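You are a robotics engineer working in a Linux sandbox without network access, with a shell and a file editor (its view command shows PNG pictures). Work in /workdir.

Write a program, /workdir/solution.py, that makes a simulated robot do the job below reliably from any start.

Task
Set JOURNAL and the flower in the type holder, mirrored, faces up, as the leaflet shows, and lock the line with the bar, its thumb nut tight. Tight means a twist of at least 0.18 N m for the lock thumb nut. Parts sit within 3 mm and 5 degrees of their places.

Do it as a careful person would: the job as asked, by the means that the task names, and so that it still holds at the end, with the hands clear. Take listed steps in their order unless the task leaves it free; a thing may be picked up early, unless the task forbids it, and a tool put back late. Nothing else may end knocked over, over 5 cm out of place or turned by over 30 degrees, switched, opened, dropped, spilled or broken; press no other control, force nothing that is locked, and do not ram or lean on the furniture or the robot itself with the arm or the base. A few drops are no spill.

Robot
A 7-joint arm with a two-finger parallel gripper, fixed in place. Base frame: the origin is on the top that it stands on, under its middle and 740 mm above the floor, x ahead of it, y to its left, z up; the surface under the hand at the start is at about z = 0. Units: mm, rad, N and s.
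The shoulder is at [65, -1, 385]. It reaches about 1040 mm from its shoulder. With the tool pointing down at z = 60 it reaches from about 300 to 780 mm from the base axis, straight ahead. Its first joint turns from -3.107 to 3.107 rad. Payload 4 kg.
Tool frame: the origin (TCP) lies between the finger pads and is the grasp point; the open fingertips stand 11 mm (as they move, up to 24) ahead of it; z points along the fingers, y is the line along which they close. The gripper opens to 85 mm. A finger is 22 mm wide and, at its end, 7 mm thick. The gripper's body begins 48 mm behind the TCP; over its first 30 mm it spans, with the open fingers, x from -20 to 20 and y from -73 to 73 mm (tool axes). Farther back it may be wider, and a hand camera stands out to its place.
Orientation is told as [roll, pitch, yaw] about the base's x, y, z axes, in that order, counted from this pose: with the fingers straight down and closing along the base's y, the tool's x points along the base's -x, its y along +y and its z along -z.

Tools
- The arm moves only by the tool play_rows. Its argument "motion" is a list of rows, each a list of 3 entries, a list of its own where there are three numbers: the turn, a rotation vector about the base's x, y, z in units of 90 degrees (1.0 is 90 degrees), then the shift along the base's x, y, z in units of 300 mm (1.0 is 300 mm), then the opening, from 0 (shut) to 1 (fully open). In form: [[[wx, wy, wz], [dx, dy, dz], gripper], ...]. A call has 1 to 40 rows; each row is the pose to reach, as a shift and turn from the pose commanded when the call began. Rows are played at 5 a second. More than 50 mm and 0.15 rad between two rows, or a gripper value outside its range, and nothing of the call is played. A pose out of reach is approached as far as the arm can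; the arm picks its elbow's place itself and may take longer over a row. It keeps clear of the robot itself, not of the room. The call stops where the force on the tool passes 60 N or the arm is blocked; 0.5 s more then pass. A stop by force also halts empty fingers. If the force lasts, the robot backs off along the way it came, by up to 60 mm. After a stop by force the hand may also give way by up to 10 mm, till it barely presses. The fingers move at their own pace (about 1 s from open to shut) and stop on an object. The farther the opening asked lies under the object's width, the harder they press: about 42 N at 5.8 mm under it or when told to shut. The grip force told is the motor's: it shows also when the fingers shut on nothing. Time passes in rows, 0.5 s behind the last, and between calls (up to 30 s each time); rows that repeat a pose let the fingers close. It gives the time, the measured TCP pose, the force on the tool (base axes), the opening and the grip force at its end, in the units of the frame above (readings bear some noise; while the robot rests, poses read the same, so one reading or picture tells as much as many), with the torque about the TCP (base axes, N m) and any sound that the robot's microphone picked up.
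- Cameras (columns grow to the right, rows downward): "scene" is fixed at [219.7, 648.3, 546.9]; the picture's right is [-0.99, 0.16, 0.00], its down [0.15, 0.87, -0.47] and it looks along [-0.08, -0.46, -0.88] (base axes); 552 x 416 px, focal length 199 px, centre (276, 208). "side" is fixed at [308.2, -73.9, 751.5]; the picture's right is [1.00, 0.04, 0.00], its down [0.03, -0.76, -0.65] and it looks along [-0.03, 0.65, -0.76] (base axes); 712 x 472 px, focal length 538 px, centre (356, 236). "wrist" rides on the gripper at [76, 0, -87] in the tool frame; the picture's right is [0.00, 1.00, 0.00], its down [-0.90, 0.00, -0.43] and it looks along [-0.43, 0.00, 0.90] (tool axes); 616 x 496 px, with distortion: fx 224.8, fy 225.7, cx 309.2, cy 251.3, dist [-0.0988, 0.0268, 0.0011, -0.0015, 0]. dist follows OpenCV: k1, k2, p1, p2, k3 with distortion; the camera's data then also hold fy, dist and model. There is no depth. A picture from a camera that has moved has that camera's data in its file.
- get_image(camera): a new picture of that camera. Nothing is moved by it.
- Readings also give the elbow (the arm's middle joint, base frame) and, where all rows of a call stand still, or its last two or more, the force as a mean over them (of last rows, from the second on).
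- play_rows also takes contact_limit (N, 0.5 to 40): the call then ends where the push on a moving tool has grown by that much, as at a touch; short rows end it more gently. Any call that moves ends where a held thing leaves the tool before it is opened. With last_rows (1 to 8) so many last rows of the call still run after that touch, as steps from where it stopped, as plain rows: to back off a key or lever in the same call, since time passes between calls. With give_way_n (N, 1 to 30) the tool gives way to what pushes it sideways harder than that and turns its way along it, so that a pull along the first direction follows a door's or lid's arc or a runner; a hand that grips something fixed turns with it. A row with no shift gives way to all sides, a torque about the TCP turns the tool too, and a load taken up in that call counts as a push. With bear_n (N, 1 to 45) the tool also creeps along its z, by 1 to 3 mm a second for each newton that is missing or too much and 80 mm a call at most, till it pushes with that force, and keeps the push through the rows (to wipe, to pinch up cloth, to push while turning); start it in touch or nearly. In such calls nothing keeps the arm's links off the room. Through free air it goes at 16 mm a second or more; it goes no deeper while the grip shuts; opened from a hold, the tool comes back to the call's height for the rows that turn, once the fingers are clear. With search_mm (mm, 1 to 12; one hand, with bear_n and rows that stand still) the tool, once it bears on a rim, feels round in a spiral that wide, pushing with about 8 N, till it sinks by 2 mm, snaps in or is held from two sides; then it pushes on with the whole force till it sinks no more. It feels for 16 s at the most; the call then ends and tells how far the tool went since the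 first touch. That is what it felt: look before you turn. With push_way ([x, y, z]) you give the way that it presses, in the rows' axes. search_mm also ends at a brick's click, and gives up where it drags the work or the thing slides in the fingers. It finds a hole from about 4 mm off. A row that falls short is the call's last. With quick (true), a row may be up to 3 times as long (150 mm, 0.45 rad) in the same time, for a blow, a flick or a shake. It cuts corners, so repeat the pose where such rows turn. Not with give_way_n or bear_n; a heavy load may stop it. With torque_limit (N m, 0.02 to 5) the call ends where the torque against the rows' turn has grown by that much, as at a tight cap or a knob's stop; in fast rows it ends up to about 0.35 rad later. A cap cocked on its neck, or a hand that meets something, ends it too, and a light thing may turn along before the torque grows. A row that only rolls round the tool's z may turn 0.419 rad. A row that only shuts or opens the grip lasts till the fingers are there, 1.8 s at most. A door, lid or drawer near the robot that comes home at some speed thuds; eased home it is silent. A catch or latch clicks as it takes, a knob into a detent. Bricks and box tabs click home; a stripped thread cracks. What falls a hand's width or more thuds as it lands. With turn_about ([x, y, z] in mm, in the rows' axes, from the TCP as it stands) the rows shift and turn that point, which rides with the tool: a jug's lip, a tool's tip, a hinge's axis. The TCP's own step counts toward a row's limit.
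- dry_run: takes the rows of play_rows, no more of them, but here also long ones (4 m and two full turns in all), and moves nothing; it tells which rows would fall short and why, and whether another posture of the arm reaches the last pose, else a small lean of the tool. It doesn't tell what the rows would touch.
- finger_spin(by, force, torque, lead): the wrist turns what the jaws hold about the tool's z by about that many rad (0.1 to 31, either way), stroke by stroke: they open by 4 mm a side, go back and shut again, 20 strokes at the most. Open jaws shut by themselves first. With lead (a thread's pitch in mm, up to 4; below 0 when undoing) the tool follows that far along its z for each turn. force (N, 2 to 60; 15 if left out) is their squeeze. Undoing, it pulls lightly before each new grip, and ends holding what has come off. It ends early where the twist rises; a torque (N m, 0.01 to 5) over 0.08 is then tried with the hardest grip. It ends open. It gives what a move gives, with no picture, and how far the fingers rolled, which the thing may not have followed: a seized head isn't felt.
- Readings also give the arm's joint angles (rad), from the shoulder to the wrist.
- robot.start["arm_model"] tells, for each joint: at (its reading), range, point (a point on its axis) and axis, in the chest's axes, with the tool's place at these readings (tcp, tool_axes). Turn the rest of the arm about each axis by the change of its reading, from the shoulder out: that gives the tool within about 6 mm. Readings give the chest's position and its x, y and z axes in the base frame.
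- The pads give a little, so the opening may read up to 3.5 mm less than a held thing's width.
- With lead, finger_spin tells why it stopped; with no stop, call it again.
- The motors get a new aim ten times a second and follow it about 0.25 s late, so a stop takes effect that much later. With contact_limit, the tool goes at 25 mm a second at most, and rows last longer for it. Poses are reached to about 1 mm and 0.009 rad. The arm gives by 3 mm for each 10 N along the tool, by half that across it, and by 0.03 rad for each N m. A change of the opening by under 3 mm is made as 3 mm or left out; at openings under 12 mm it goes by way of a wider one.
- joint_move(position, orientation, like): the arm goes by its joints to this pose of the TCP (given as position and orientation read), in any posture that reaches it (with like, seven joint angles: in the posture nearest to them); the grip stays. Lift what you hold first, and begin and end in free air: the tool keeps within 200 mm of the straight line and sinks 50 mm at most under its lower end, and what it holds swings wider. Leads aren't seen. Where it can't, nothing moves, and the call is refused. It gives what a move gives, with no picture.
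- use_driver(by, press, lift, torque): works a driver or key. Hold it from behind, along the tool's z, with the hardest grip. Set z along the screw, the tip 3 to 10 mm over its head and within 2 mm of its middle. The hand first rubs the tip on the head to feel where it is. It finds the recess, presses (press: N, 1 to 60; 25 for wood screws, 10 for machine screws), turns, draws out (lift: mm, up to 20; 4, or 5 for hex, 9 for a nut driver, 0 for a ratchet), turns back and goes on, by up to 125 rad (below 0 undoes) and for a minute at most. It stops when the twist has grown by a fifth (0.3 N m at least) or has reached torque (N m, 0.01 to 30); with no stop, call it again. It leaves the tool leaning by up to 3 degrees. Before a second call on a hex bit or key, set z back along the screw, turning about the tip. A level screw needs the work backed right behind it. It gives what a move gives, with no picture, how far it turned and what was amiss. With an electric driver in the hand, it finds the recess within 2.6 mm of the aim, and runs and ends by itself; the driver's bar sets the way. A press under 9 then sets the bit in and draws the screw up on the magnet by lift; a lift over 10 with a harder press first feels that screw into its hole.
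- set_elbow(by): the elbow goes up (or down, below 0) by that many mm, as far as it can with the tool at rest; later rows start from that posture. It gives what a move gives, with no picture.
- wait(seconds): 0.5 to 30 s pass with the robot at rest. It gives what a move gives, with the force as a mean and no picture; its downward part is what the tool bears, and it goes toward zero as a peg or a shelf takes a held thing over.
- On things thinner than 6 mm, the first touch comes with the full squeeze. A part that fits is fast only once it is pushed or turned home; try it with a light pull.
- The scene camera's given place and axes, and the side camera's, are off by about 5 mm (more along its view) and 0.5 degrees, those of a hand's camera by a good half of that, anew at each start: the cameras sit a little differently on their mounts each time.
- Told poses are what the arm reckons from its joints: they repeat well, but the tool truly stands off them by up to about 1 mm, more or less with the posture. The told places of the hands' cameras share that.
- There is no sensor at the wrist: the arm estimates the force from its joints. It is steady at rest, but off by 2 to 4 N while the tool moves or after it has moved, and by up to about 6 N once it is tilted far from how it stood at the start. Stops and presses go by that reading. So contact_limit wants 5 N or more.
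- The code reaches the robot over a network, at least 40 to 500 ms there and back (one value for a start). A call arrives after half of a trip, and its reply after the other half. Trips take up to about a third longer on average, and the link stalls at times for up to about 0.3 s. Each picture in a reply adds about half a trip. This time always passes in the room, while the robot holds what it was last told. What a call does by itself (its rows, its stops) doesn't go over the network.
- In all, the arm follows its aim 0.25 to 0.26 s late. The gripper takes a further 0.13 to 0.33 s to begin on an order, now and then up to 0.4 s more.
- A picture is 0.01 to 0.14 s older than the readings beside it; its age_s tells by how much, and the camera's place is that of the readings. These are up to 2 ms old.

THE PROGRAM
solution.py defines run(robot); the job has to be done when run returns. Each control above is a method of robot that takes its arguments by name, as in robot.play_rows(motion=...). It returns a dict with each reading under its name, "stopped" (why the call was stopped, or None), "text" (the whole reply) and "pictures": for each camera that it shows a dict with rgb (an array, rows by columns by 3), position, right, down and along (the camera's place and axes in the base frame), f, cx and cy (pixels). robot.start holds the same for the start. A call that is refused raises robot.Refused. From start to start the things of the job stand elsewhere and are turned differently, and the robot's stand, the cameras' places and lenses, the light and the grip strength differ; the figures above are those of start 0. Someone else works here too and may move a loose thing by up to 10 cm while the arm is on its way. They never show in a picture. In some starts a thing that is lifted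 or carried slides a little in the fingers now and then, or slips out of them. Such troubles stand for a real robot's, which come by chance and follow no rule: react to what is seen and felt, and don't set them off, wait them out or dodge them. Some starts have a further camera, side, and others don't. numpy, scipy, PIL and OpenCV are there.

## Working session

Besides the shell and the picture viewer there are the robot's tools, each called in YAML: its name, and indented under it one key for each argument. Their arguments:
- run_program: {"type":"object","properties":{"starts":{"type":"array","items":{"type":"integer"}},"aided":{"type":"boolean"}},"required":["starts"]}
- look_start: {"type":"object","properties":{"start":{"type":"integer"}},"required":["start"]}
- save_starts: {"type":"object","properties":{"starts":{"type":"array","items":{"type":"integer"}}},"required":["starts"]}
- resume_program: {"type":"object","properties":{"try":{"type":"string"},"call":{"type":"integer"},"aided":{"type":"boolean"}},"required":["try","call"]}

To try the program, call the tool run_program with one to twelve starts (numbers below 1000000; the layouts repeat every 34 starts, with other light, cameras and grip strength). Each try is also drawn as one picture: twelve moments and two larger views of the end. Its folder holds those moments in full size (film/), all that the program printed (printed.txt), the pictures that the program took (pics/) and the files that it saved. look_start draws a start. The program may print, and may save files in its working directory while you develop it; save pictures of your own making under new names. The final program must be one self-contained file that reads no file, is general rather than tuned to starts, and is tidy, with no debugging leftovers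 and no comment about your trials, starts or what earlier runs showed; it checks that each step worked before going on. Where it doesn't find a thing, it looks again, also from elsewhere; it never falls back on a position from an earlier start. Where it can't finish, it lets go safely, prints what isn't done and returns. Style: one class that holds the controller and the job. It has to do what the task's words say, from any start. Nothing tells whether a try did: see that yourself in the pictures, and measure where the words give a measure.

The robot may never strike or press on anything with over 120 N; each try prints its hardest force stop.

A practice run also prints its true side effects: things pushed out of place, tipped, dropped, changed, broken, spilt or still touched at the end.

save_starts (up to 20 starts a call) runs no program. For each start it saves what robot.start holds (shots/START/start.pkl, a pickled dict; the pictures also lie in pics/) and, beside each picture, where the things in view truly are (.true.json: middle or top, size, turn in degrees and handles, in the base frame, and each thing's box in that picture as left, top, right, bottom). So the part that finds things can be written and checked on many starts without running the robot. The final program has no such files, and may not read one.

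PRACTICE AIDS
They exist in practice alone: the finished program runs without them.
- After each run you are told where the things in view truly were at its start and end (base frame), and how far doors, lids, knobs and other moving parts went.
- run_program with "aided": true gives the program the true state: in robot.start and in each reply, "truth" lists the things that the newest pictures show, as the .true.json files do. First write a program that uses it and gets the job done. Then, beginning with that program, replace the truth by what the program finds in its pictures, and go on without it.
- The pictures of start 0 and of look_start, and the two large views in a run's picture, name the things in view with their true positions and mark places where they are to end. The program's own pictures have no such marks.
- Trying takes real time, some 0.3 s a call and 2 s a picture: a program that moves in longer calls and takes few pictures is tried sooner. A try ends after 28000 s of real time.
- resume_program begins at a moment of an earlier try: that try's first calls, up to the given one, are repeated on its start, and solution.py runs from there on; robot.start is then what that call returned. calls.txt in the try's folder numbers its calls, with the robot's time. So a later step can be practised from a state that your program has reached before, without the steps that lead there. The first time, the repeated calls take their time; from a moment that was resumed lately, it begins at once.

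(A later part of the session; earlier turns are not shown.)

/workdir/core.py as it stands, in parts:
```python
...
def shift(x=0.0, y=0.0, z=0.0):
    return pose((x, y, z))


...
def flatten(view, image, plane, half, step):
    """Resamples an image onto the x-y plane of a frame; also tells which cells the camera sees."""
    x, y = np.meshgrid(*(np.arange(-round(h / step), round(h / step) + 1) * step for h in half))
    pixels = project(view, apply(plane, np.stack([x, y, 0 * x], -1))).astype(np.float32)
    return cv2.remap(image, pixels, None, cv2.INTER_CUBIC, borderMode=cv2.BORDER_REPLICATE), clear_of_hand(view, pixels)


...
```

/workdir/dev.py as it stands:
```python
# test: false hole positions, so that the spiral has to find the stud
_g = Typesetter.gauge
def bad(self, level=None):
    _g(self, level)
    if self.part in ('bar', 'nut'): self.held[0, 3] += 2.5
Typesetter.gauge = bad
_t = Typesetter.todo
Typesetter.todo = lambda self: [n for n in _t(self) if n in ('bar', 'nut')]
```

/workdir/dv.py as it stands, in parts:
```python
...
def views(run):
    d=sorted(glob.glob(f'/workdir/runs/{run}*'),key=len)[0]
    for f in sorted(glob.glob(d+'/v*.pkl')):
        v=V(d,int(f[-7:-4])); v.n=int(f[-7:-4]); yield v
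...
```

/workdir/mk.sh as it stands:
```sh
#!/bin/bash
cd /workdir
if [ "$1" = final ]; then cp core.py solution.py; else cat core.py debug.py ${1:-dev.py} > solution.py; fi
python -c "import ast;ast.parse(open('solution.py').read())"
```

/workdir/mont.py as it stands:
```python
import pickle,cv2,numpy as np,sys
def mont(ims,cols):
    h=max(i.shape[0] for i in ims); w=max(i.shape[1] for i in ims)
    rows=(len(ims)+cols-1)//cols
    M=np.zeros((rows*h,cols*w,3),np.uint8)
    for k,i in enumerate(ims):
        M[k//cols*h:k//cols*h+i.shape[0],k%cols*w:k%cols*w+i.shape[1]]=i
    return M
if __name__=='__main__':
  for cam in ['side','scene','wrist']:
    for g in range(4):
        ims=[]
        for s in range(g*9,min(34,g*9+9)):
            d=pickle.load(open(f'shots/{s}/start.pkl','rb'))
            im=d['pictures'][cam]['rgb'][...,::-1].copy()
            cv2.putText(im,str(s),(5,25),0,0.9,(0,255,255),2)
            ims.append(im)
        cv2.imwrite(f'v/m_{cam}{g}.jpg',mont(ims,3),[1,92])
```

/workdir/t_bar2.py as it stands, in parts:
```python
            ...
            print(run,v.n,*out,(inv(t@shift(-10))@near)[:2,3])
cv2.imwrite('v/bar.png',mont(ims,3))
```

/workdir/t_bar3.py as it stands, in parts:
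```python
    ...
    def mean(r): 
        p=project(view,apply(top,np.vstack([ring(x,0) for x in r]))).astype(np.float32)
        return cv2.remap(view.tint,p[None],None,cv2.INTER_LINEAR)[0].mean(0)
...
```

```bash
cd /workdir && python summ.py 019; grep -A200 '===== bar' runs/019_start16/log.txt | grep -v ' pic \|let_go\|feel<pick\|PLAN' | sed 's/F \[[^]]*\] //' | cut -c1-250 | head -70; grep -h 'joint_move\|unwind\|NUT_IS\|search\|felt' runs/019_start31/log.txt | cut -c1-300
```

```text
019_start16 bar:p nut:iSpg[-0.4]p[-0.0][0.1]tttT | END [] cpu 6 
019_start31 bar:pd4 nut:pg[0.1]p[-0.2][0.1]tttT | END [] cpu 5 
===== bar
19 32s  travel [508.8, -160.4, 103.1] e[ 0.2 -0.6  0.4] o 33.2 0.1 j -0.6 0.7 0.7 j7 0.6 
   SIGHT bar True [0.97, 0.94] (-13.5 -90.7 -0.0|47.7 t0.0) TRUE (-12.7 -90.9 -0.0|48.1 t0.0) tilt 0
23 39s  set_grip<pick [524.1, -142.4, 27.7] e[-0.3 -0.2 -0. ] o 16.7 34.6 j -0.5 0.8 0.6 j7 0.5 
24 42s  travel<carry [474.9, -44.3, 95.8] e[ 0.4 -0.3  0. ] o 16.7 34.4 j -0.3 0.4 0.5 j7 -0.3 
   GAUGE bar [0.58] (-60.0 -0.1 68.0|0.0 t0.3) held [10.   -0.   27.73] TRUE (-59.8 0.1 68.0|0.1 t0.0) tilt 0 dev [-0.15 -0.21  0.05]
26 43s  onto_stud<set_bar [471.8, -44.1, 92.2] e[-0.2 -0.1 -0.1] o 16.7 34.4 j -0.3 0.5 0.5 j7 -0.3 
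27 44s  feel<lower [472.5, -44.3, 87.6] e[ 0.5 -0.3 22.8] o 16.7 34.6 j -0.3 0.5 0.4 j7 -0.3 ["stopped in row 4: the force on the tool changed by as much as was asked; the commanded pose now lies on the row's line, as far along as the tool got"]
28 45s  lower<onto_stud [471.5, -44.1, 87.7] e[-0.5 -0.1 -0.1] o 16.7 34.8 j -0.3 0.5 0.4 j7 -0.3 
   LOWER -0.2
   GAUGE bar [0.84] (-63.2 -0.2 60.0|-0.1 t0.3) held [10.06 -0.   27.69] TRUE (-62.8 0.1 60.0|0.1 t0.0) tilt 0 dev [-0.35 -0.25  0.04]
30 46s  onto_stud<set_bar [471.2, -43.7, 92.4] e[-0.7  0.3  0.2] o 16.7 35.2 j -0.3 0.5 0.4 j7 -0.3 
31 48s  feel<lower [471.8, -43.9, 87.6] e[-0.1  0.1 22.9] o 16.7 35.1 j -0.3 0.5 0.4 j7 -0.3 ["stopped in row 4: the force on the tool changed by as much as was asked; the commanded pose now lies on the row's line, as far along as the tool got"]
32 49s  lower<onto_stud [471.7, -44.0, 87.6] e[-0.2  0.  -0.2] o 16.7 34.6 j -0.3 0.5 0.4 j7 -0.3 
   LOWER -0.1
33 54s  onto_stud<set_bar [473.7, -43.3, 67.7] e[  1.8   0.7 -20.1] o 16.7 34.4 j -0.2 0.5 0.4 j7 -0.3 ['the tool went since the first touch: [2.1, 0.3, -20.0]', 'stopped in row 3: it sank and bears again, or is held from two sides; the commanded pos
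===== nut
36 57s  travel<search [473.6, -43.9, 150.0] e[-0.2 -0.6  0. ] o 26.5 0.1 j -0.3 0.4 0.6 j7 -0.2 
38 58s  travel<search [510.1, -40.9, 180.3] e[0.1 0.1 0.3] o 26.5 0.1 j -0.3 0.3 0.7 j7 -0.3 
   SUSPECTS
41 61s  travel<search [323.6, -24.7, 180.0] e[-0.3 -0.7  0. ] o 26.5 0.1 j -0.4 0.3 0.4 j7 -0.4 
   SUSPECTS (-285.0 -46.5 -0.0|0.1 t0.0) (-278.1 -45.5 -0.0|0.1 t0.0)
44 63s  travel<inspect [227.4, -75.5, 124.4] e[-0.1  0.1 -0.3] o 26.5 0.0 j -0.2 0.3 0.5 j7 -0.3 
47 66s  travel<inspect [394.7, -72.8, 111.3] e[-0.1  0.1  0.4] o 26.5 0.1 j -0.3 -0.3 0.6 j7 -0.8 
   INSPECT True [0.95, 0.84] None None
   SEARCH nut (-284.9 -47.4 -0.0|-0.0 t0.0) missing ['J', 'O', 'U', 'R', 'N', 'A', 'L', 'D', 'E', 'T', 'flower'] None
50 69s  travel [254.9, -87.5, 107.3] e[ 0.7  0.4 -0.1] o 40.5 0.1 j -0.2 0.2 0.4 j7 -0.3 
   SIGHT nut True [0.94] (-284.7 -47.5 -0.0|-0.0 t0.0) TRUE (-284.7 -47.3 -0.0|-41.9 t0.0) tilt 0
54 76s  set_grip<pick [259.0, -91.0, 28.3] e[-0.3 -0.2 -0.3] o 24.3 34.8 j -0.1 0.3 0.1 j7 -0.3 
   FREE_SPOT (-159.6 -136.1 -0.0|0.1 t0.0) (384.3 -179.6 28.6|-30.0 t14.3)
56 78s  travel<carry [384.3, -179.6, 42.6] e[ 0. -0.  0.] o 24.3 34.2 j -0.2 0.3 0.6 j7 -0.3 
57 80s  feel<lower [384.2, -179.4, 28.2] e[-0.1  0.2 11.6] o 24.3 34.5 j -0.2 0.3 0.6 j7 -0.3 ["stopped in row 7: the force on the tool changed by as much as was asked; the commanded pose now lies on the row's line, as far along as the tool got"]
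58 81s  lower<put_down [384.1, -179.6, 28.3] e[-0.2 -0.  -0.1] o 24.3 34.9 j -0.2 0.3 0.6 j7 -0.2 
   LOWER -0.4
62 86s  travel [363.8, -167.2, 102.0] e[0.5 0.3 0.4] o 40.5 0.0 j -0.2 0.5 0.3 j7 -0.5 
   SIGHT nut True [0.94] (-160.1 -136.2 -0.0|0.1 t0.0) TRUE (-159.6 -136.1 -0.0|-41.9 t0.0) tilt 0
66 92s  set_grip<pick [384.5, -180.7, 26.6] e[ 0.1 -0.6 -0. ] o 24.3 34.5 j -0.1 0.5 0.1 j7 -0.5 
67 96s  travel<carry [474.0, -44.2, 94.5] e[-0.6 -0.2 -0.1] o 24.3 35.4 j -0.4 0.6 0.5 j7 -0.4 
   GAUGE nut [0.97] (-71.6 -0.1 67.9|0.3 t0.1) held [-0.75  0.   26.61] TRUE (-70.8 0.0 68.0|-11.9 t0.0) tilt 0 dev [-0.75 -0.15 -0.11]
69 97s  onto_stud<set_nut [472.8, -44.5, 91.1] e[-0.1 -0.5 -0. ] o 24.3 34.8 j -0.3 0.6 0.5 j7 -0.4 
70 98s  feel<lower [472.8, -44.1, 86.6] e[-0.1 -0.1  7. ] o 24.3 34.8 j -0.3 0.6 0.5 j7 -0.4 ["stopped in row 4: the force on the tool changed by as much as was asked; the commanded pose now lies on the row's line, as far along as the tool got"]
71 99s  lower<onto_stud [472.8, -44.3, 86.6] e[-0.1 -0.3 -0.2] o 24.3 34.9 j -0.3 0.6 0.5 j7 -0.4 
   LOWER -0.0
   GAUGE nut [0.99] (-72.8 -0.2 60.1|0.3 t0.1) held [-0.78  0.   26.51] TRUE (-71.8 0.0 60.0|-11.9 t0.0) tilt 0 dev [-0.98 -0.25  0.09]
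73 100s  onto_stud<set_nut [473.1, -44.4, 90.6] e[ 0.2 -0.4 -0.4] o 24.3 35.0 j -0.3 0.6 0.5 j7 -0.4 
74 102s  feel<lower [472.9, -44.1, 86.6] e[ 0.  -0.1  7.1] o 24.3 35.2 j -0.3 0.6 0.5 j7 -0.4 ["stopped in row 4: the force on the tool changed by as much as was asked; the commanded pose now lies on the row's line, as far along as the tool got"]
75 102s  lower<onto_stud [472.9, -44.1, 86.6] e[ 0.  -0.1 -0.2] o 24.3 35.2 j -0.3 0.6 0.5 j7 -0.4 
   LOWER 0.1
76 112s  onto_stud<set_nut [474.8, -44.1, 81.4] e[ 1.9 -0.1 -5.4] o 24.3 34.4 j -0.3 0.6 0.4 j7 -0.4 ['the tool went since the first touch: [1.8, 0.2, -5.2]', 'stopped in row 3: it sank and bears again, or is held from two sides; the commanded pose i
77 162s finger_spin spin<set_nut [474.8, -43.9, 80.0]  o 37.3 0.1 j 0.7 -1.0 0.6 j7 -2.2 ['fingers rolled: 12.601', 'strokes: 5']
78 167s  spin<set_nut [474.6, -43.7, 77.7] e[-0.   0.3 -0.3] o 42.4 0.0 j -0.1 0.1 0.4 j7 0.0 
79 218s finger_spin spin<set_nut [474.5, -43.9, 76.0]  o 37.3 0.1 j 0.7 -1.0 0.6 j7 -2.1 ['fingers rolled: 12.601', 'strokes: 5']
80 224s  spin<set_nut [474.6, -44.2, 78.1] e[-0.  -0.2  0.1] o 42.4 0.1 j -0.0 0.0 0.4 j7 0.1 
81 274s finger_spin spin<set_nut [475.1, -43.8, 76.1]  o 37.3 0.1 j 0.7 -1.0 0.7 j7 -2.1 ['fingers rolled: 12.601', 'strokes: 5']
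82 280s  spin<set_nut [474.6, -44.1, 77.7] e[-0.  -0.1 -0.3] o 42.4 0.2 j -0.0 0.0 0.4 j7 0.1 
83 317s finger_spin spin<set_nut [475.0, -43.3, 77.6]  o 36.5 0.0 j 0.4 -0.8 0.5 j7 -1.2 ['fingers rolled: 2.862', 'strokes: 6', 'stopped: the twist at the wrist rose to the torque asked for']
84 321s  spin<set_nut [474.1, -43.6, 77.4] e[-0.5  0.4 -0.6] o 42.4 0.1 j 0.0 -0.0 0.4 j7 0.1 
85 322s  nut_is_down<set_nut [474.3, -43.6, 96.0] e[-0.3  0.4 -0. ] o 42.4 0.0 j 0.0 -0.0 0.4 j7 0.1 
86 323s  set_grip<nut_is_down [474.3, -43.6, 95.7] e[-0.3  0.4 -0.3] o 0.0 24.2 j 0.0 -0.0 0.4 j7 0.1 
87 325s  feel<nut_is_down [474.5, -43.7, 84.8] e[-0.1  0.3  3.8] o 0.0 24.8 j 0.0 -0.0 0.4 j7 0.1 ["stopped in row 7: the force on the tool changed by as much as was asked; the commanded pose now lies on the row's line, as far along as the tool got"]
88 326s  nut_is_down<set_nut [475.1, -44.0, 96.1] e[0.5 0.  0.1] o 0.0 25.1 j 0.0 -0.0 0.4 j7 0.1 
89 328s  set_grip<nut_is_down [474.9, -44.2, 95.7] e[ 0.3 -0.2 -0.3] o 42.1 0.0 j 0.0 -0.0 0.4 j7 0.1 
90 329s  nut_is_down<set_nut [474.6, -43.8, 77.7] e[-0.   0.2 -0.3] o 42.1 0.0 j 0.0 -0.0 0.4 j7 0.1 
   NUT_IS_DOWN True
91 330s  set_nut [474.8, -43.9, 153.7] e[0.2 0.1 0.7] o 42.1 0.1 j 0.0 0.0 0.6 j7 0.1 
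92 331s  travel [474.6, -44.3, 220.2] e[-0.  -0.3  0.2] o 42.1 0.1 j -0.0 0.0 0.8 j7 0.1 
END [] cpu 6
   NUT_IS_DOWN True
```

```bash
cd /workdir && : > dev.py && ./mk.sh
```

```text
(no output)
```

run_program:
  starts: [111,112,113,114,115,117,119,120,121,122,123,124]
  aided: true

```text
start 111: the program ran to its end; ended at 664 s after 264 calls; force stops 0; side effects: none; picture: runs/020_start111/film.png
truly, at the start (base frame, mm): letter j type middle [698.0, 342.0, 17.0], turned 34.0 degrees; letter o type middle [687.0, 277.0, 17.0], turned 34.0 degrees; letter u type middle [675.0, 211.0, 17.0], turned 34.0 degrees; letter r type middle [725.0, 302.0, 17.0], turned 34.0 degrees; letter n type middle [648.0, 251.0, 17.0], turned 34.0 degrees; letter a type middle [583.0, 266.0, 17.0], turned 34.0 degrees; letter l type middle [610.0, 226.0, 17.0], turned 34.0 degrees; flower type middle [713.0, 237.0, 17.0], turned 34.0 degrees; lock bar middle [408.0, 336.0, 5.0], turned 9.0 degrees; lock thumb nut middle [371.0, 112.0, 6.0], turned 67.0 degrees; letter t type middle [636.0, 186.0, 17.0], turned 34.0 degrees
truly, at the end (base frame, mm): letter j type middle [482.0, 256.0, 52.0], turned 0.0 degrees; letter o type middle [468.0, 256.0, 52.0], turned 0.0 degrees; letter u type middle [453.0, 256.0, 52.0], turned 0.0 degrees; letter r type middle [438.0, 256.0, 52.0], turned 0.0 degrees; letter n type middle [423.0, 256.0, 52.0], turned 0.0 degrees; letter a type middle [406.0, 256.0, 52.0], turned 0.0 degrees; letter l type middle [391.0, 256.0, 52.0], turned 0.0 degrees; flower type middle [375.0, 256.0, 52.0], turned 0.0 degrees; lock bar middle [335.0, 256.0, 44.0], turned 0.0 degrees; lock thumb nut middle [325.0, 256.0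, 55.0], turned 31.0 degrees; leaflet middle [378.0, 538.0, 133.0], turned 5.0 degrees; letter d type middle [622.0, 291.0, 17.0], turned 34.0 degrees; letter t type middle [636.0, 186.0, 17.0], turned 34.0 degrees; letter e type middle [660.0, 317.0, 17.0], turned 34.0 degrees; type case middle [667.0, 264.0, 6.0], turned 34.0 degrees; foil proof board middle [40.0, 486.0, 2.0], turned 6.0 degrees

start 112: the program ran to its end; ended at 631 s after 229 calls; force stops 0; side effects: none; picture: runs/020_start112/film.png
truly, at the start (base frame, mm): letter j type middle [681.0, 207.0, 17.0], turned 32.0 degrees; letter o type middle [668.0, 142.0, 17.0], turned 32.0 degrees; letter u type middle [654.0, 77.0, 17.0], turned 32.0 degrees; letter r type middle [707.0, 167.0, 17.0], turned 32.0 degrees; letter n type middle [629.0, 118.0, 17.0], turned 32.0 degrees; letter a type middle [564.0, 134.0, 17.0], turned 32.0 degrees; letter l type middle [590.0, 93.0, 17.0], turned 32.0 degrees; flower type middle [693.0, 102.0, 17.0], turned 32.0 degrees; lock bar middle [224.0, 305.0, 5.0], turned -141.0 degrees; lock thumb nut middle [530.0, 346.0, 6.0], turned -4.0 degrees; letter t type middle [615.0, 53.0, 17.0], turned 32.0 degrees; letter d type middle [603.0, 158.0, 17.0], turned 32.0 degrees; type case middle [648.0, 130.0, 6.0], turned 32.0 degrees
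truly, at the end (base frame, mm): letter j type middle [532.0, 257.0, 52.0], turned 1.0 degrees; letter o type middle [518.0, 256.0, 52.0], turned 0.0 degrees; letter u type middle [502.0, 256.0, 52.0], turned 0.0 degrees; letter r type middle [488.0, 256.0, 52.0], turned 0.0 degrees; letter n type middle [473.0, 256.0, 52.0], turned 0.0 degrees; letter a type middle [456.0, 256.0, 52.0], turned 0.0 degrees; letter l type middle [441.0, 256.0, 52.0], turned 0.0 degrees; flower type middle [426.0, 256.0, 52.0], turned 0.0 degrees; lock bar middle [384.0, 256.0, 44.0], turned 0.0 degrees; lock thumb nut middle [375.0, 256.0, 55.0], turned -59.0 degrees; letter d type middle [603.0, 158.0, 17.0], turned 32.0 degrees; letter e type middle [642.0, 183.0, 17.0], turned 32.0 degrees; leaflet middle [528.0, 558.0, 133.0], turned -12.0 degrees; type case middle [648.0, 130.0, 6.0], turned 32.0 degrees; letter t type middle [615.0, 53.0, 17.0], turned 32.0 degrees; foil proof board middle [90.0, 486.0, 2.0], turned 6.0 degrees

start 113: the program ran to its end; ended at 538 s after 240 calls; force stops 0; side effects: none; picture: runs/020_start113/film.png
truly, at the start (base frame, mm): letter j type middle [509.0, 593.0, 17.0], turned 40.0 degrees; letter o type middle [504.0, 527.0, 17.0], turned 40.0 degrees; letter u type middle [499.0, 460.0, 17.0], turned 40.0 degrees; letter r type middle [539.0, 556.0, 17.0], turned 40.0 degrees; letter n type middle [469.0, 497.0, 17.0], turned 40.0 degrees; letter a type middle [402.0, 505.0, 17.0], turned 40.0 degrees; letter l type middle [433.0, 468.0, 17.0], turned 40.0 degrees; flower type middle [535.0, 490.0, 17.0], turned 40.0 degrees; lock bar middle [359.0, 340.0, 5.0], turned -81.0 degrees; lock thumb nut middle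 [244.0, 204.0, 6.0], turned -63.0 degrees; leaflet middle [102.0, 517.0, 133.0], turned 34.0 degrees; letter d type middle [438.0, 534.0, 17.0], turned 40.0 degrees
truly, at the end (base frame, mm): letter j type middle [337.0, 416.0, 52.0], turned 45.0 degrees; letter o type middle [327.0, 406.0, 52.0], turned 45.0 degrees; letter u type middle [316.0, 395.0, 52.0], turned 45.0 degrees; letter r type middle [306.0, 385.0, 52.0], turned 45.0 degrees; letter n type middle [295.0, 375.0, 52.0], turned 45.0 degrees; letter a type middle [283.0, 363.0, 52.0], turned 45.0 degrees; letter l type middle [273.0, 352.0, 52.0], turned 45.0 degrees; flower type middle [262.0, 341.0, 52.0], turned 45.0 degrees; lock bar middle [232.0, 311.0, 44.0], turned 45.0 degrees; lock thumb nut middle [225.0, 305.0, 55.0], turned 166.0 degrees; leaflet middle [102.0, 517.0, 133.0], turned 34.0 degrees; letter t type middle [464.0, 431.0, 17.0], turned 40.0 degrees; letter d type middle [438.0, 534.0, 17.0], turned 40.0 degrees; type case middle [486.0, 512.0, 6.0], turned 40.0 degrees; letter e type middle [473.0, 564.0, 17.0], turned 40.0 degrees; foil proof board middle [-139.0, 266.0, 2.0], turned 51.0 degrees

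start 114: the program ran to its end; ended at 497 s after 215 calls; force stops 0; side effects: none; picture: runs/020_start114/film.png
truly, at the start (base frame, mm): letter j type middle [654.0, 123.0, 17.0], turned 5.0 degrees; letter o type middle [612.0, 72.0, 17.0], turned 5.0 degrees; letter u type middle [570.0, 20.0, 17.0], turned 5.0 degrees; letter r type middle [658.0, 75.0, 17.0], turned 5.0 degrees; letter n type middle [566.0, 68.0, 17.0], turned 5.0 degrees; letter a type middle [516.0, 112.0, 17.0], turned 5.0 degrees; letter l type middle [521.0, 64.0, 17.0], turned 5.0 degrees; flower type middle [616.0, 24.0, 17.0], turned 5.0 degrees; lock bar middle [328.0, 81.0, 5.0], turned 56.0 degrees; lock thumb nut middle [291.0, 253.0, 6.0], turned -73.0 degrees; letter t type middle [525.0, 16.0, 17.0], turned 5.0 degrees
truly, at the end (base frame, mm): letter j type middle [532.0, 207.0, 52.0], turned 0.0 degrees; letter o type middle [518.0, 207.0, 52.0], turned 0.0 degrees; letter u type middle [502.0, 206.0, 52.0], turned 0.0 degrees; letter r type middle [488.0, 207.0, 52.0], turned 0.0 degrees; letter n type middle [473.0, 207.0, 52.0], turned 0.0 degrees; letter a type middle [456.0, 206.0, 52.0], turned 0.0 degrees; letter l type middle [440.0, 206.0, 52.0], turned 0.0 degrees; flower type middle [425.0, 206.0, 52.0], turned 0.0 degrees; lock bar middle [385.0, 206.0, 44.0], turned 0.0 degrees; lock thumb nut middle [375.0, 206.0, 55.0], turned -122.0 degrees; letter d type middle [562.0, 116.0, 17.0], turned 5.0 degrees; letter t type middle [525.0, 16.0, 17.0], turned 5.0 degrees; letter e type middle [608.0, 119.0, 17.0], turned 5.0 degrees; type case middle [589.0, 70.0, 6.0], turned 5.0 degrees; leaflet middle [539.0, 493.0, 133.0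], turned -10.0 degrees; foil proof board middle [90.0, 436.0, 2.0], turned 6.0 degrees

start 115: the program ran to its end; ended at 531 s after 250 calls; force stops 0; side effects: none; picture: runs/020_start115/film.png
truly, at the start (base frame, mm): letter j type middle [809.0, 135.0, 17.0], turned -36.0 degrees; letter o type middle [744.0, 124.0, 17.0], turned -36.0 degrees; letter u type middle [678.0, 112.0, 17.0], turned -36.0 degrees; letter r type middle [781.0, 96.0, 17.0], turned -36.0 degrees; letter n type middle [707.0, 151.0, 17.0], turned -36.0 degrees; letter a type middle [698.0, 217.0, 17.0], turned -36.0 degrees; letter l type middle [670.0, 178.0, 17.0], turned -36.0 degrees; flower type middle [715.0, 85.0, 17.0], turned -36.0 degrees; lock bar middle [275.0, 313.0, 5.0], turned -46.0 degrees; lock thumb nut middle [239.0, 51.0, 6.0], turned -1.0 degrees; leaflet middle [544.0, 489.0, 133.0], turned -5.0 degrees; letter t type middle [641.0, 140.0, 17.0], turned -36.0 degrees; letter d type middle [735.0, 190.0, 17.0], turned -36.0 degrees; foil proof board middle [90.0, 386.0, 2.0], turned 6.0 degrees
truly, at the end (base frame, mm): letter j type middle [532.0, 156.0, 52.0], turned 0.0 degrees; letter o type middle [518.0, 157.0, 52.0], turned 0.0 degrees; letter u type middle [502.0, 156.0, 52.0], turned 0.0 degrees; letter r type middle [488.0, 156.0, 52.0], turned 0.0 degrees; letter n type middle [473.0, 156.0, 52.0], turned 0.0 degrees; letter a type middle [456.0, 156.0, 52.0], turned 0.0 degrees; letter l type middle [441.0, 156.0, 52.0], turned 0.0 degrees; flower type middle [425.0, 156.0, 52.0], turned 0.0 degrees; lock bar middle [385.0, 156.0, 44.0], turned 0.0 degrees; lock thumb nut middle [375.0, 156.0, 55.0], turned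 -35.0 degrees; letter t type middle [641.0, 140.0, 17.0], turned -36.0 degrees; leaflet middle [544.0, 489.0, 133.0], turned -5.0 degrees; type case middle [725.0, 137.0, 6.0], turned -36.0 degrees; letter d type middle [735.0, 190.0, 17.0], turned -36.0 degrees; foil proof board middle [90.0, 386.0, 2.0], turned 6.0 degrees; letter e type middle [772.0, 162.0, 17.0], turned -36.0 degrees

start 117: the program ran to its end; ended at 542 s after 213 calls; force stops 0; side effects: none; picture: runs/020_start117/film.png
truly, at the start (base frame, mm): letter j type middle [614.0, 226.0, 17.0], turned 33.0 degrees; letter o type middle [601.0, 161.0, 17.0], turned 33.0 degrees; letter u type middle [588.0, 96.0, 17.0], turned 33.0 degrees; letter r type middle [639.0, 186.0, 17.0], turned 33.0 degrees; letter n type middle [562.0, 136.0, 17.0], turned 33.0 degrees; letter a type middle [497.0, 152.0, 17.0], turned 33.0 degrees; letter l type middle [523.0, 112.0, 17.0], turned 33.0 degrees; flower type middle [626.0, 121.0, 17.0], turned 33.0 degrees; lock bar middle [343.0, 350.0, 5.0], turned 77.0 degrees; lock thumb nut middle [469.0, 385.0, 6.0], turned 122.0 degrees; letter t type middle [549.0, 71.0, 17.0], turned 33.0 degrees; letter d type middle [536.0, 177.0, 17.0], turned 33.0 degrees; type case middle [581.0, 149.0, 6.0], turned 33.0 degrees; letter e type middle [575.0, 202.0, 17.0], turned 33.0 degrees
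truly, at the end (base frame, mm): letter j type middle [482.0, 257.0, 52.0], turned 0.0 degrees; letter o type middle [468.0, 257.0, 52.0], turned 0.0 degrees; letter u type middle [453.0, 257.0, 52.0], turned 0.0 degrees; letter r type middle [438.0, 256.0, 52.0], turned 0.0 degrees; letter n type middle [423.0, 257.0, 52.0], turned 0.0 degrees; letter a type middle [406.0, 256.0, 52.0], turned 0.0 degrees; letter l type middle [391.0, 256.0, 52.0], turned 0.0 degrees; flower type middle [375.0, 256.0, 52.0], turned 0.0 degrees; lock bar middle [335.0, 257.0, 44.0], turned 0.0 degrees; lock thumb nut middle [325.0, 256.0, 55.0], turned 52.0 degrees; letter d type middle [536.0, 177.0, 17.0], turned 33.0 degrees; letter e type middle [575.0, 202.0, 17.0], turned 33.0 degrees; leaflet middle [472.0, 550.0, 133.0], turned -2.0 degrees; type case middle [581.0, 149.0, 6.0], turned 33.0 degrees; letter t type middle [549.0, 71.0, 17.0], turned 33.0 degrees; foil proof board middle [40.0, 486.0, 2.0], turned 6.0 degrees

start 119: the program ran to its end; ended at 631 s after 252 calls; force stops 0; side effects: none; picture: runs/020_start119/film.png
truly, at the start (base frame, mm): letter j type middle [789.0, 198.0, 17.0], turned 31.0 degrees; letter o type middle [774.0, 134.0, 17.0], turned 31.0 degrees; letter u type middle [759.0, 69.0, 17.0], turned 31.0 degrees; letter r type middle [813.0, 157.0, 17.0], turned 31.0 degrees; letter n type middle [734.0, 110.0, 17.0], turned 31.0 degrees; letter a type middle [670.0, 128.0, 17.0], turned 31.0 degrees; letter l type middle [695.0, 87.0, 17.0], turned 31.0 degrees; flower type middle [798.0, 92.0, 17.0], turned 31.0 degrees; lock bar middle [289.0, 300.0, 5.0], turned -121.0 degrees; lock thumb nut middle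 [467.0, 325.0, 6.0], turned -73.0 degrees; letter t type middle [719.0, 45.0, 17.0], turned 31.0 degrees; letter d type middle [710.0, 151.0, 17.0], turned 31.0 degrees; type case middle [754.0, 122.0, 6.0], turned 31.0 degrees; letter e type middle [749.0, 175.0, 17.0], turned 31.0 degrees
truly, at the end (base frame, mm): letter j type middle [582.0, 256.0, 52.0], turned 0.0 degrees; letter o type middle [568.0, 257.0, 52.0], turned 0.0 degrees; letter u type middle [552.0, 256.0, 52.0], turned 0.0 degrees; letter r type middle [538.0, 256.0, 52.0], turned 1.0 degrees; letter n type middle [523.0, 257.0, 52.0], turned 0.0 degrees; letter a type middle [506.0, 257.0, 52.0], turned 0.0 degrees; letter l type middle [491.0, 256.0, 52.0], turned 0.0 degrees; flower type middle [475.0, 257.0, 52.0], turned 0.0 degrees; lock bar middle [435.0, 256.0, 44.0], turned 0.0 degrees; lock thumb nut middle [425.0, 256.0, 55.0], turned -152.0 degrees; leaflet middle [497.0, 553.0, 133.0], turned 7.0 degrees; letter d type middle [710.0, 151.0, 17.0], turned 31.0 degrees; letter e type middle [749.0, 175.0, 17.0], turned 31.0 degrees; letter t type middle [719.0, 45.0, 17.0], turned 31.0 degrees; type case middle [754.0, 122.0, 6.0], turned 31.0 degrees; foil proof board middle [140.0, 486.0, 2.0], turned 6.0 degrees

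start 120: the program ran to its end; ended at 773 s after 261 calls; force stops 0; side effects: none; picture: runs/020_start120/film.png
truly, at the start (base frame, mm): letter j type middle [723.0, 128.0, 17.0], turned -37.0 degrees; letter o type middle [657.0, 117.0, 17.0], turned -37.0 degrees; letter u type middle [592.0, 107.0, 17.0], turned -37.0 degrees; letter r type middle [694.0, 90.0, 17.0], turned -37.0 degrees; letter n type middle [620.0, 145.0, 17.0], turned -37.0 degrees; letter a type middle [613.0, 211.0, 17.0], turned -37.0 degrees; letter l type middle [584.0, 173.0, 17.0], turned -37.0 degrees; flower type middle [628.0, 79.0, 17.0], turned -37.0 degrees; lock bar middle [397.0, 364.0, 5.0], turned 42.0 degrees; lock thumb nut middle [186.0, 332.0, 6.0], turned 84.0 degrees
truly, at the end (base frame, mm): letter j type middle [482.0, 206.0, 52.0], turned 0.0 degrees; letter o type middle [468.0, 206.0, 52.0], turned 0.0 degrees; letter u type middle [452.0, 206.0, 52.0], turned 0.0 degrees; letter r type middle [438.0, 206.0, 52.0], turned 0.0 degrees; letter n type middle [423.0, 206.0, 52.0], turned 0.0 degrees; letter a type middle [406.0, 206.0, 52.0], turned 0.0 degrees; letter l type middle [391.0, 206.0, 52.0], turned 0.0 degrees; flower type middle [375.0, 206.0, 52.0], turned 0.0 degrees; lock bar middle [334.0, 206.0, 44.0], turned 0.0 degrees; lock thumb nut middle [325.0, 206.0, 55.0], turned -11.0 degrees; letter t type middle [555.0, 134.0, 17.0], turned -37.0 degrees; leaflet middle [411.0, 527.0, 133.0], turned -3.0 degrees; letter d type middle [649.0, 183.0, 17.0], turned -37.0 degrees; type case middle [639.0, 131.0, 6.0], turned -37.0 degrees; letter e type middle [686.0, 156.0, 17.0], turned -37.0 degrees; foil proof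 board middle [40.0, 436.0, 2.0], turned 6.0 degrees

start 121: the program ran to its end; ended at 540 s after 226 calls; force stops 0; side effects: none; picture: runs/020_start121/film.png
truly, at the start (base frame, mm): letter j type middle [791.0, 242.0, 17.0], turned 12.0 degrees; letter o type middle [755.0, 186.0, 17.0], turned 12.0 degrees; letter u type middle [720.0, 130.0, 17.0], turned 12.0 degrees; letter r type middle [800.0, 195.0, 17.0], turned 12.0 degrees; letter n type middle [710.0, 177.0, 17.0], turned 12.0 degrees; letter a type middle [655.0, 215.0, 17.0], turned 12.0 degrees; letter l type middle [665.0, 168.0, 17.0], turned 12.0 degrees; flower type middle [765.0, 139.0, 17.0], turned 12.0 degrees; lock bar middle [220.0, 321.0, 5.0], turned 75.0 degrees; lock thumb nut middle [342.0, 74.0, 6.0], turned -50.0 degrees; letter t type middle [675.0, 121.0, 17.0], turned 12.0 degrees; letter d type middle [701.0, 224.0, 17.0], turned 12.0 degrees; type case middle [733.0, 181.0, 6.0], turned 12.0 degrees; letter e type middle [746.0, 233.0, 17.0], turned 12.0 degrees; leaflet middle [536.0, 543.0, 133.0], turned -16.0 degrees
truly, at the end (base frame, mm): letter j type middle [532.0, 256.0, 52.0], turned 0.0 degrees; letter o type middle [519.0, 256.0, 52.0], turned 0.0 degrees; letter u type middle [503.0, 256.0, 52.0], turned 0.0 degrees; letter r type middle [488.0, 256.0, 52.0], turned 0.0 degrees; letter n type middle [473.0, 256.0, 52.0], turned 0.0 degrees; letter a type middle [456.0, 256.0, 52.0], turned 0.0 degrees; letter l type middle [441.0, 256.0, 52.0], turned 0.0 degrees; flower type middle [426.0, 256.0, 52.0], turned 0.0 degrees; lock bar middle [384.0, 256.0, 44.0], turned 0.0 degrees; lock thumb nut middle [375.0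, 256.0, 55.0], turned -26.0 degrees; leaflet middle [536.0, 543.0, 133.0], turned -16.0 degrees; letter d type middle [701.0, 224.0, 17.0], turned 12.0 degrees; letter t type middle [675.0, 121.0, 17.0], turned 12.0 degrees; letter e type middle [746.0, 233.0, 17.0], turned 12.0 degrees; type case middle [733.0, 181.0, 6.0], turned 12.0 degrees; foil proof board middle [90.0, 486.0, 2.0], turned 6.0 degrees

start 122: the program ran to its end; ended at 932 s after 322 calls; force stops 0; side effects: none; picture: runs/020_start122/film.png
truly, at the start (base frame, mm): letter j type middle [788.0, 283.0, 17.0], turned -19.0 degrees; letter o type middle [729.0, 252.0, 17.0], turned -19.0 degrees; letter u type middle [670.0, 221.0, 17.0], turned -19.0 degrees; letter r type middle [773.0, 237.0, 17.0], turned -19.0 degrees; letter n type middle [686.0, 266.0, 17.0], turned -19.0 degrees; letter a type middle [657.0, 327.0, 17.0], turned -19.0 degrees; letter l type middle [642.0, 281.0, 17.0], turned -19.0 degrees; flower type middle [714.0, 206.0, 17.0], turned -19.0 degrees; lock bar middle [473.0, 329.0, 5.0], turned 59.0 degrees; lock thumb nut middle [391.0, 32.0, 6.0], turned 82.0 degrees; leaflet middle [426.0, 508.0, 133.0], turned -3.0 degrees; foil proof board middle [90.0, 436.0, 2.0], turned 6.0 degrees
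truly, at the end (base frame, mm): letter j type middle [532.0, 206.0, 52.0], turned 0.0 degrees; letter o type middle [518.0, 206.0, 52.0], turned 0.0 degrees; letter u type middle [503.0, 207.0, 52.0], turned 0.0 degrees; letter r type middle [488.0, 207.0, 52.0], turned 0.0 degrees; letter n type middle [473.0, 206.0, 52.0], turned 0.0 degrees; letter a type middle [456.0, 206.0, 52.0], turned 0.0 degrees; letter l type middle [441.0, 206.0, 52.0], turned 0.0 degrees; flower type middle [426.0, 206.0, 52.0], turned 0.0 degrees; lock bar middle [385.0, 206.0, 44.0], turned 0.0 degrees; lock thumb nut middle [375.0, 206.0, 55.0], turned 61.0 degrees; letter t type middle [627.0, 235.0, 17.0], turned -19.0 degrees; leaflet middle [426.0, 508.0, 133.0], turned -3.0 degrees; letter d type middle [701.0, 312.0, 17.0], turned -19.0 degrees; type case middle [707.0, 259.0, 6.0], turned -19.0 degrees; foil proof board middle [90.0, 436.0, 2.0], turned 6.0 degrees; letter e type middle [744.0, 297.0, 17.0], turned -19.0 degrees

start 123: the program ran to its end; ended at 535 s after 256 calls; force stops 0; side effects: none; picture: runs/020_start123/film.png
truly, at the start (base frame, mm): letter j type middle [731.0, 97.0, 17.0], turned 27.0 degrees; letter o type middle [711.0, 34.0, 17.0], turned 27.0 degrees; letter u type middle [692.0, -30.0, 17.0], turned 27.0 degrees; letter r type middle [752.0, 54.0, 17.0], turned 27.0 degrees; letter n type middle [670.0, 13.0, 17.0], turned 27.0 degrees; letter a type middle [607.0, 35.0, 17.0], turned 27.0 degrees; letter l type middle [629.0, -8.0, 17.0], turned 27.0 degrees; flower type middle [733.0, -9.0, 17.0], turned 27.0 degrees; lock bar middle [335.0, 73.0, 5.0], turned -53.0 degrees; lock thumb nut middle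 [244.0, 72.0, 6.0], turned 130.0 degrees
truly, at the end (base frame, mm): letter j type middle [582.0, 156.0, 52.0], turned 0.0 degrees; letter o type middle [568.0, 157.0, 52.0], turned 0.0 degrees; letter u type middle [553.0, 157.0, 52.0], turned 0.0 degrees; letter r type middle [538.0, 156.0, 52.0], turned 0.0 degrees; letter n type middle [523.0, 157.0, 52.0], turned 0.0 degrees; letter a type middle [506.0, 157.0, 52.0], turned 0.0 degrees; letter l type middle [491.0, 157.0, 52.0], turned 0.0 degrees; flower type middle [476.0, 157.0, 52.0], turned 0.0 degrees; lock bar middle [435.0, 157.0, 44.0], turned 0.0 degrees; lock thumb nut middle [425.0, 156.0, 55.0], turned 88.0 degrees; leaflet middle [529.0, 343.0, 133.0], turned -14.0 degrees; letter d type middle [648.0, 56.0, 17.0], turned 27.0 degrees; letter e type middle [689.0, 76.0, 17.0], turned 27.0 degrees; type case middle [691.0, 23.0, 6.0], turned 27.0 degrees; letter t type middle [651.0, -51.0, 17.0], turned 27.0 degrees; foil proof board middle [140.0, 386.0, 2.0], turned 6.0 degrees

start 124: the program ran to its end; ended at 527 s after 222 calls; force stops 0; side effects: none; picture: runs/020_start124/film.png
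truly, at the start (base frame, mm): letter j type middle [730.0, 86.0, 17.0], turned 3.0 degrees; letter o type middle [687.0, 35.0, 17.0], turned 3.0 degrees; letter u type middle [643.0, -15.0, 17.0], turned 3.0 degrees; letter r type middle [733.0, 38.0, 17.0], turned 3.0 degrees; letter n type middle [641.0, 33.0, 17.0], turned 3.0 degrees; letter a type middle [592.0, 78.0, 17.0], turned 3.0 degrees; letter l type middle [595.0, 30.0, 17.0], turned 3.0 degrees; flower type middle [689.0, -13.0, 17.0], turned 3.0 degrees; lock bar middle [329.0, 65.0, 5.0], turned 177.0 degrees; lock thumb nut middle [391.0, -12.0, 6.0], turned 5.0 degrees; leaflet middle [444.0, 367.0, 133.0], turned -6.0 degrees; foil proof board middle [40.0, 386.0, 2.0], turned 6.0 degrees
truly, at the end (base frame, mm): letter j type middle [482.0, 156.0, 52.0], turned 0.0 degrees; letter o type middle [468.0, 156.0, 52.0], turned 0.0 degrees; letter u type middle [452.0, 156.0, 52.0], turned 0.0 degrees; letter r type middle [438.0, 156.0, 52.0], turned 0.0 degrees; letter n type middle [423.0, 156.0, 52.0], turned 0.0 degrees; letter a type middle [406.0, 156.0, 52.0], turned 0.0 degrees; letter l type middle [391.0, 156.0, 52.0], turned 0.0 degrees; flower type middle [375.0, 156.0, 52.0], turned 0.0 degrees; lock bar middle [335.0, 156.0, 44.0], turned 0.0 degrees; lock thumb nut middle [325.0, 156.0, 55.0], turned -29.0 degrees; leaflet middle [444.0, 367.0, 133.0], turned -6.0 degrees; letter d type middle [638.0, 81.0, 17.0], turned 3.0 degrees; letter t type middle [597.0, -18.0, 17.0], turned 3.0 degrees; letter e type middle [684.0, 83.0, 17.0], turned 3.0 degrees; type case middle [664.0, 34.0, 6.0], turned 3.0 degrees; foil proof board middle [40.0, 386.0, 2.0], turned 6.0 degrees
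```

```bash
cd /workdir; python summ.py 020; grep -h 'left the tool\|joint_move' runs/020*/log.txt | cut -c1-140; grep -h 'GAUGE bar' runs/020*/log.txt | sed 's/(.*dev//' | tr '\n' ' '
```

```text
020_start111 J:Sp O:p U:p(4.06,4.17)[4.4] R:p N:p!Sp A:p L:p flo:p bar:p!iSpgp[-20.1] nut:p[-5.1]ttttT | END [] cpu 59 
020_start112 J:Sp O:p U:p R:p N:p A:p(0.8,1.79)[2.1] L:p flo:p bar:iSp[-19.9] nut:p[-5.0]tttT | END [] cpu 42 
020_start113 J:Sp O:p U:p R:p N:p A:p L:p flo:p bar:xx?iSp[-19.6] nut:p[-4.9]tttT | END [] cpu 36 
020_start114 J:Sp O:p U:p R:p N:p A:p L:p flo:p bar:p[-20.1] nut:p[-4.8]tttT | END [] cpu 33 
020_start115 J:Sp O:p U:p R:p N:p A:p L:p flo:p bar:p[-19.4] nut:iiiSpg[-0.3]p[-4.6]tttT | END [] cpu 40 
020_start117 J:Sp O:p U:p R:p N:p A:p L:p flo:p bar:p[-19.8] nut:p[-5.2]tttT | END [] cpu 40 
020_start119 J:Sp(1.41,2.99)[2.7] O:p U:p R:pp N:p(2.46,2.37)[2.2] A:p!Sp L:p flo:p bar:iSp[-20.0] nut:p[-5.0]tttT | END [] cpu 52 
020_start120 J:Sp O:p U:p(1.8,0.18)(1.62,-0.07) R:p N:p(1.63,0.19)(1.74,-0.25) A:p(1.62,0.28) L:xx?Spgp(2.36,0.08) flo:p(1.78,-0.) bar:p[-19.9] nut:iSp[-5.1]ttttT | END [] cpu 53 
020_start121 J:Sp O:p U:p R:p N:p A:p L:p flo:p bar:iSp[-19.7] nut:p[-5.3]tttT | END [] cpu 40 
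020_start122 J:Sp(0.18,2.57)[3.2] O:p U:p R:xx?Sp!Spgp N:p A:p L:p!iSpgiSpgSp flo:p bar:p(-1.63,-0.63)[-19.9] nut:p[-4.9]ttttttT | END [] cpu 94 
020_start123 J:Sp O:p U:p R:p N:p A:p L:p flo:p bar:p[-20.0]d4 nut:iiiSpg[-0.0]p[-5.1]tttT | END [] cpu 39 
020_start124 J:Sp O:p U:p R:p N:p A:p L:p flo:p bar:p[-20.1] nut:p[-4.8]tttTd2 | END [] cpu 37 
104 171s  travel<carry [600.7, 237.9, 88.0] e[189.9  47.2   0.3] F [-0.2, 0.4, -0.8] o 0.0 16.3 j 0.4 -0.4 0.9 j7 0.3 ['stopped in row 4: th
195 309s  travel<carry [382.2, 315.8, 101.7] e[57.3 60.2  6. ] F [-0.6, -0.6, -0.1] o 0.0 15.4 j 0.4 -0.6 0.6 j7 -0.1 ['stopped in row 5: th
131 214s  travel<carry [599.8, 151.7, 57.8] e[104.8 -39.7   0.6] F [-0.1, 0.4, 0.5] o 0.0 20.4 j 0.5 -0.6 0.8 j7 0.5 ['stopped in row 5: the
98 181s  travel<carry [474.1, 141.8, 97.6] e[-0.3  0.7  0.9] F [0.4, 1.2, -0.5] o 0.0 16.8 j 0.3 -0.4 0.5 j7 0.1 ['stopped in row 15: the he
180 295s  travel<carry [557.4, 277.5, 57.8] e[130.8   6.5   0.6] F [0.2, 2.1, 0.7] o 0.0 16.1 j 0.4 -0.5 0.8 j7 -0.4 ['stopped in row 5: the
236 414s joint_move unwind<_run_code [360.2, 161.3, 320.0]  F [-1.1, 2.5, -0.3] o 27.2 0.0 j 0.0 -0.0 1.0 j7 0.0 
   GAUGE bar [0.77]  [0.05 0.07 0.05]    GAUGE bar [0.55]  [ 0.8  -0.31  0.07]    GAUGE bar [0.73]  [-0.5   0.5  -0.03]    GAUGE bar [0.85]  [-1.22 -0.31 -0.03]    GAUGE bar [0.67]  [-0.79  0.12  0.6 ]    GAUGE bar [0.72]  [-0.49 -0.27  0.2 ]    GAUGE bar [0.73]  [ 0.49 -0.05  0.27]    GAUGE bar [0.66]  [ 1.38 -0.01  0.17]    GAUGE bar [0.78]  [ 1.16 -0.25 -0.14]    GAUGE bar [0.53]  [0.72 0.45 0.04]    GAUGE bar [0.69]  [-1.63  0.15 -0.63]    GAUGE bar [0.66]  [ 0.32 -0.01  0.37]    GAUGE bar [0.85]  [-0.56 -0.08  0.63] 
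```

View /workdir/runs/020_start122/film.png

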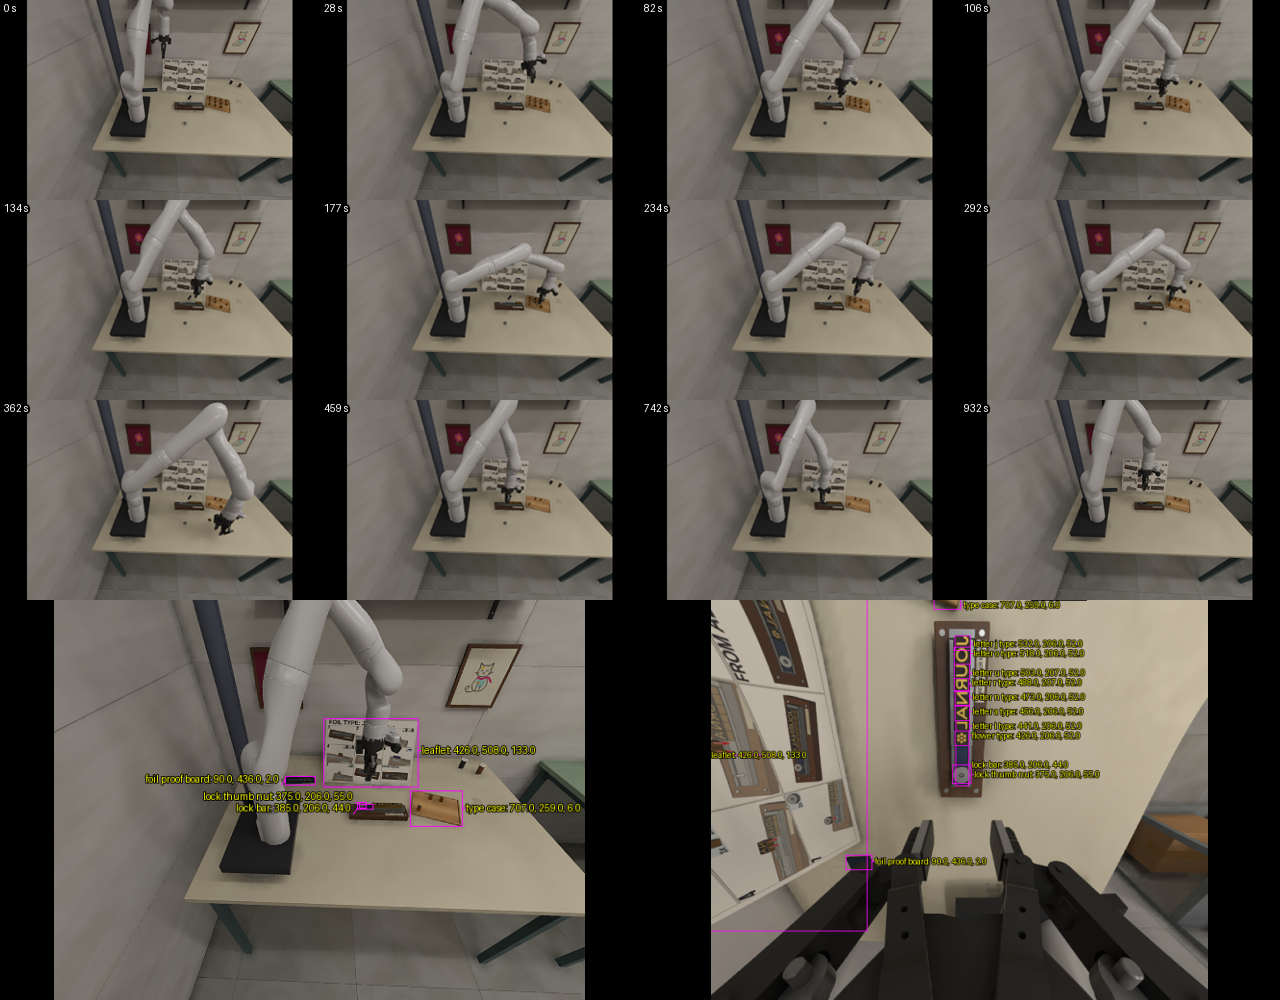

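```bash
cd /workdir && cp core.py core_v4.py && cat > t_bar.py <<'E'
from dv import *
ims=[]
for run in sorted(glob.glob('runs/020*')):
    for v in views(run[5:]):
        if v.who=='gauge' and v.part=='bar':
            t=v.tool@v.held@shift(-10,0,9)
            im=flatten(v,v.rgb,t,(14,10),0.11)[0][...,::-1].copy(); im=np.clip(im*(110/im[60:120,30:220].mean()),0,255).astype(np.uint8)
            cv2.putText(im,run[14:],(3,14),0,.5,(0,255,0),1); ims.append(im); break
cv2.imwrite('v/bar.png',mont(ims,4))
E
python t_bar.py
```

```text
(no output)
```

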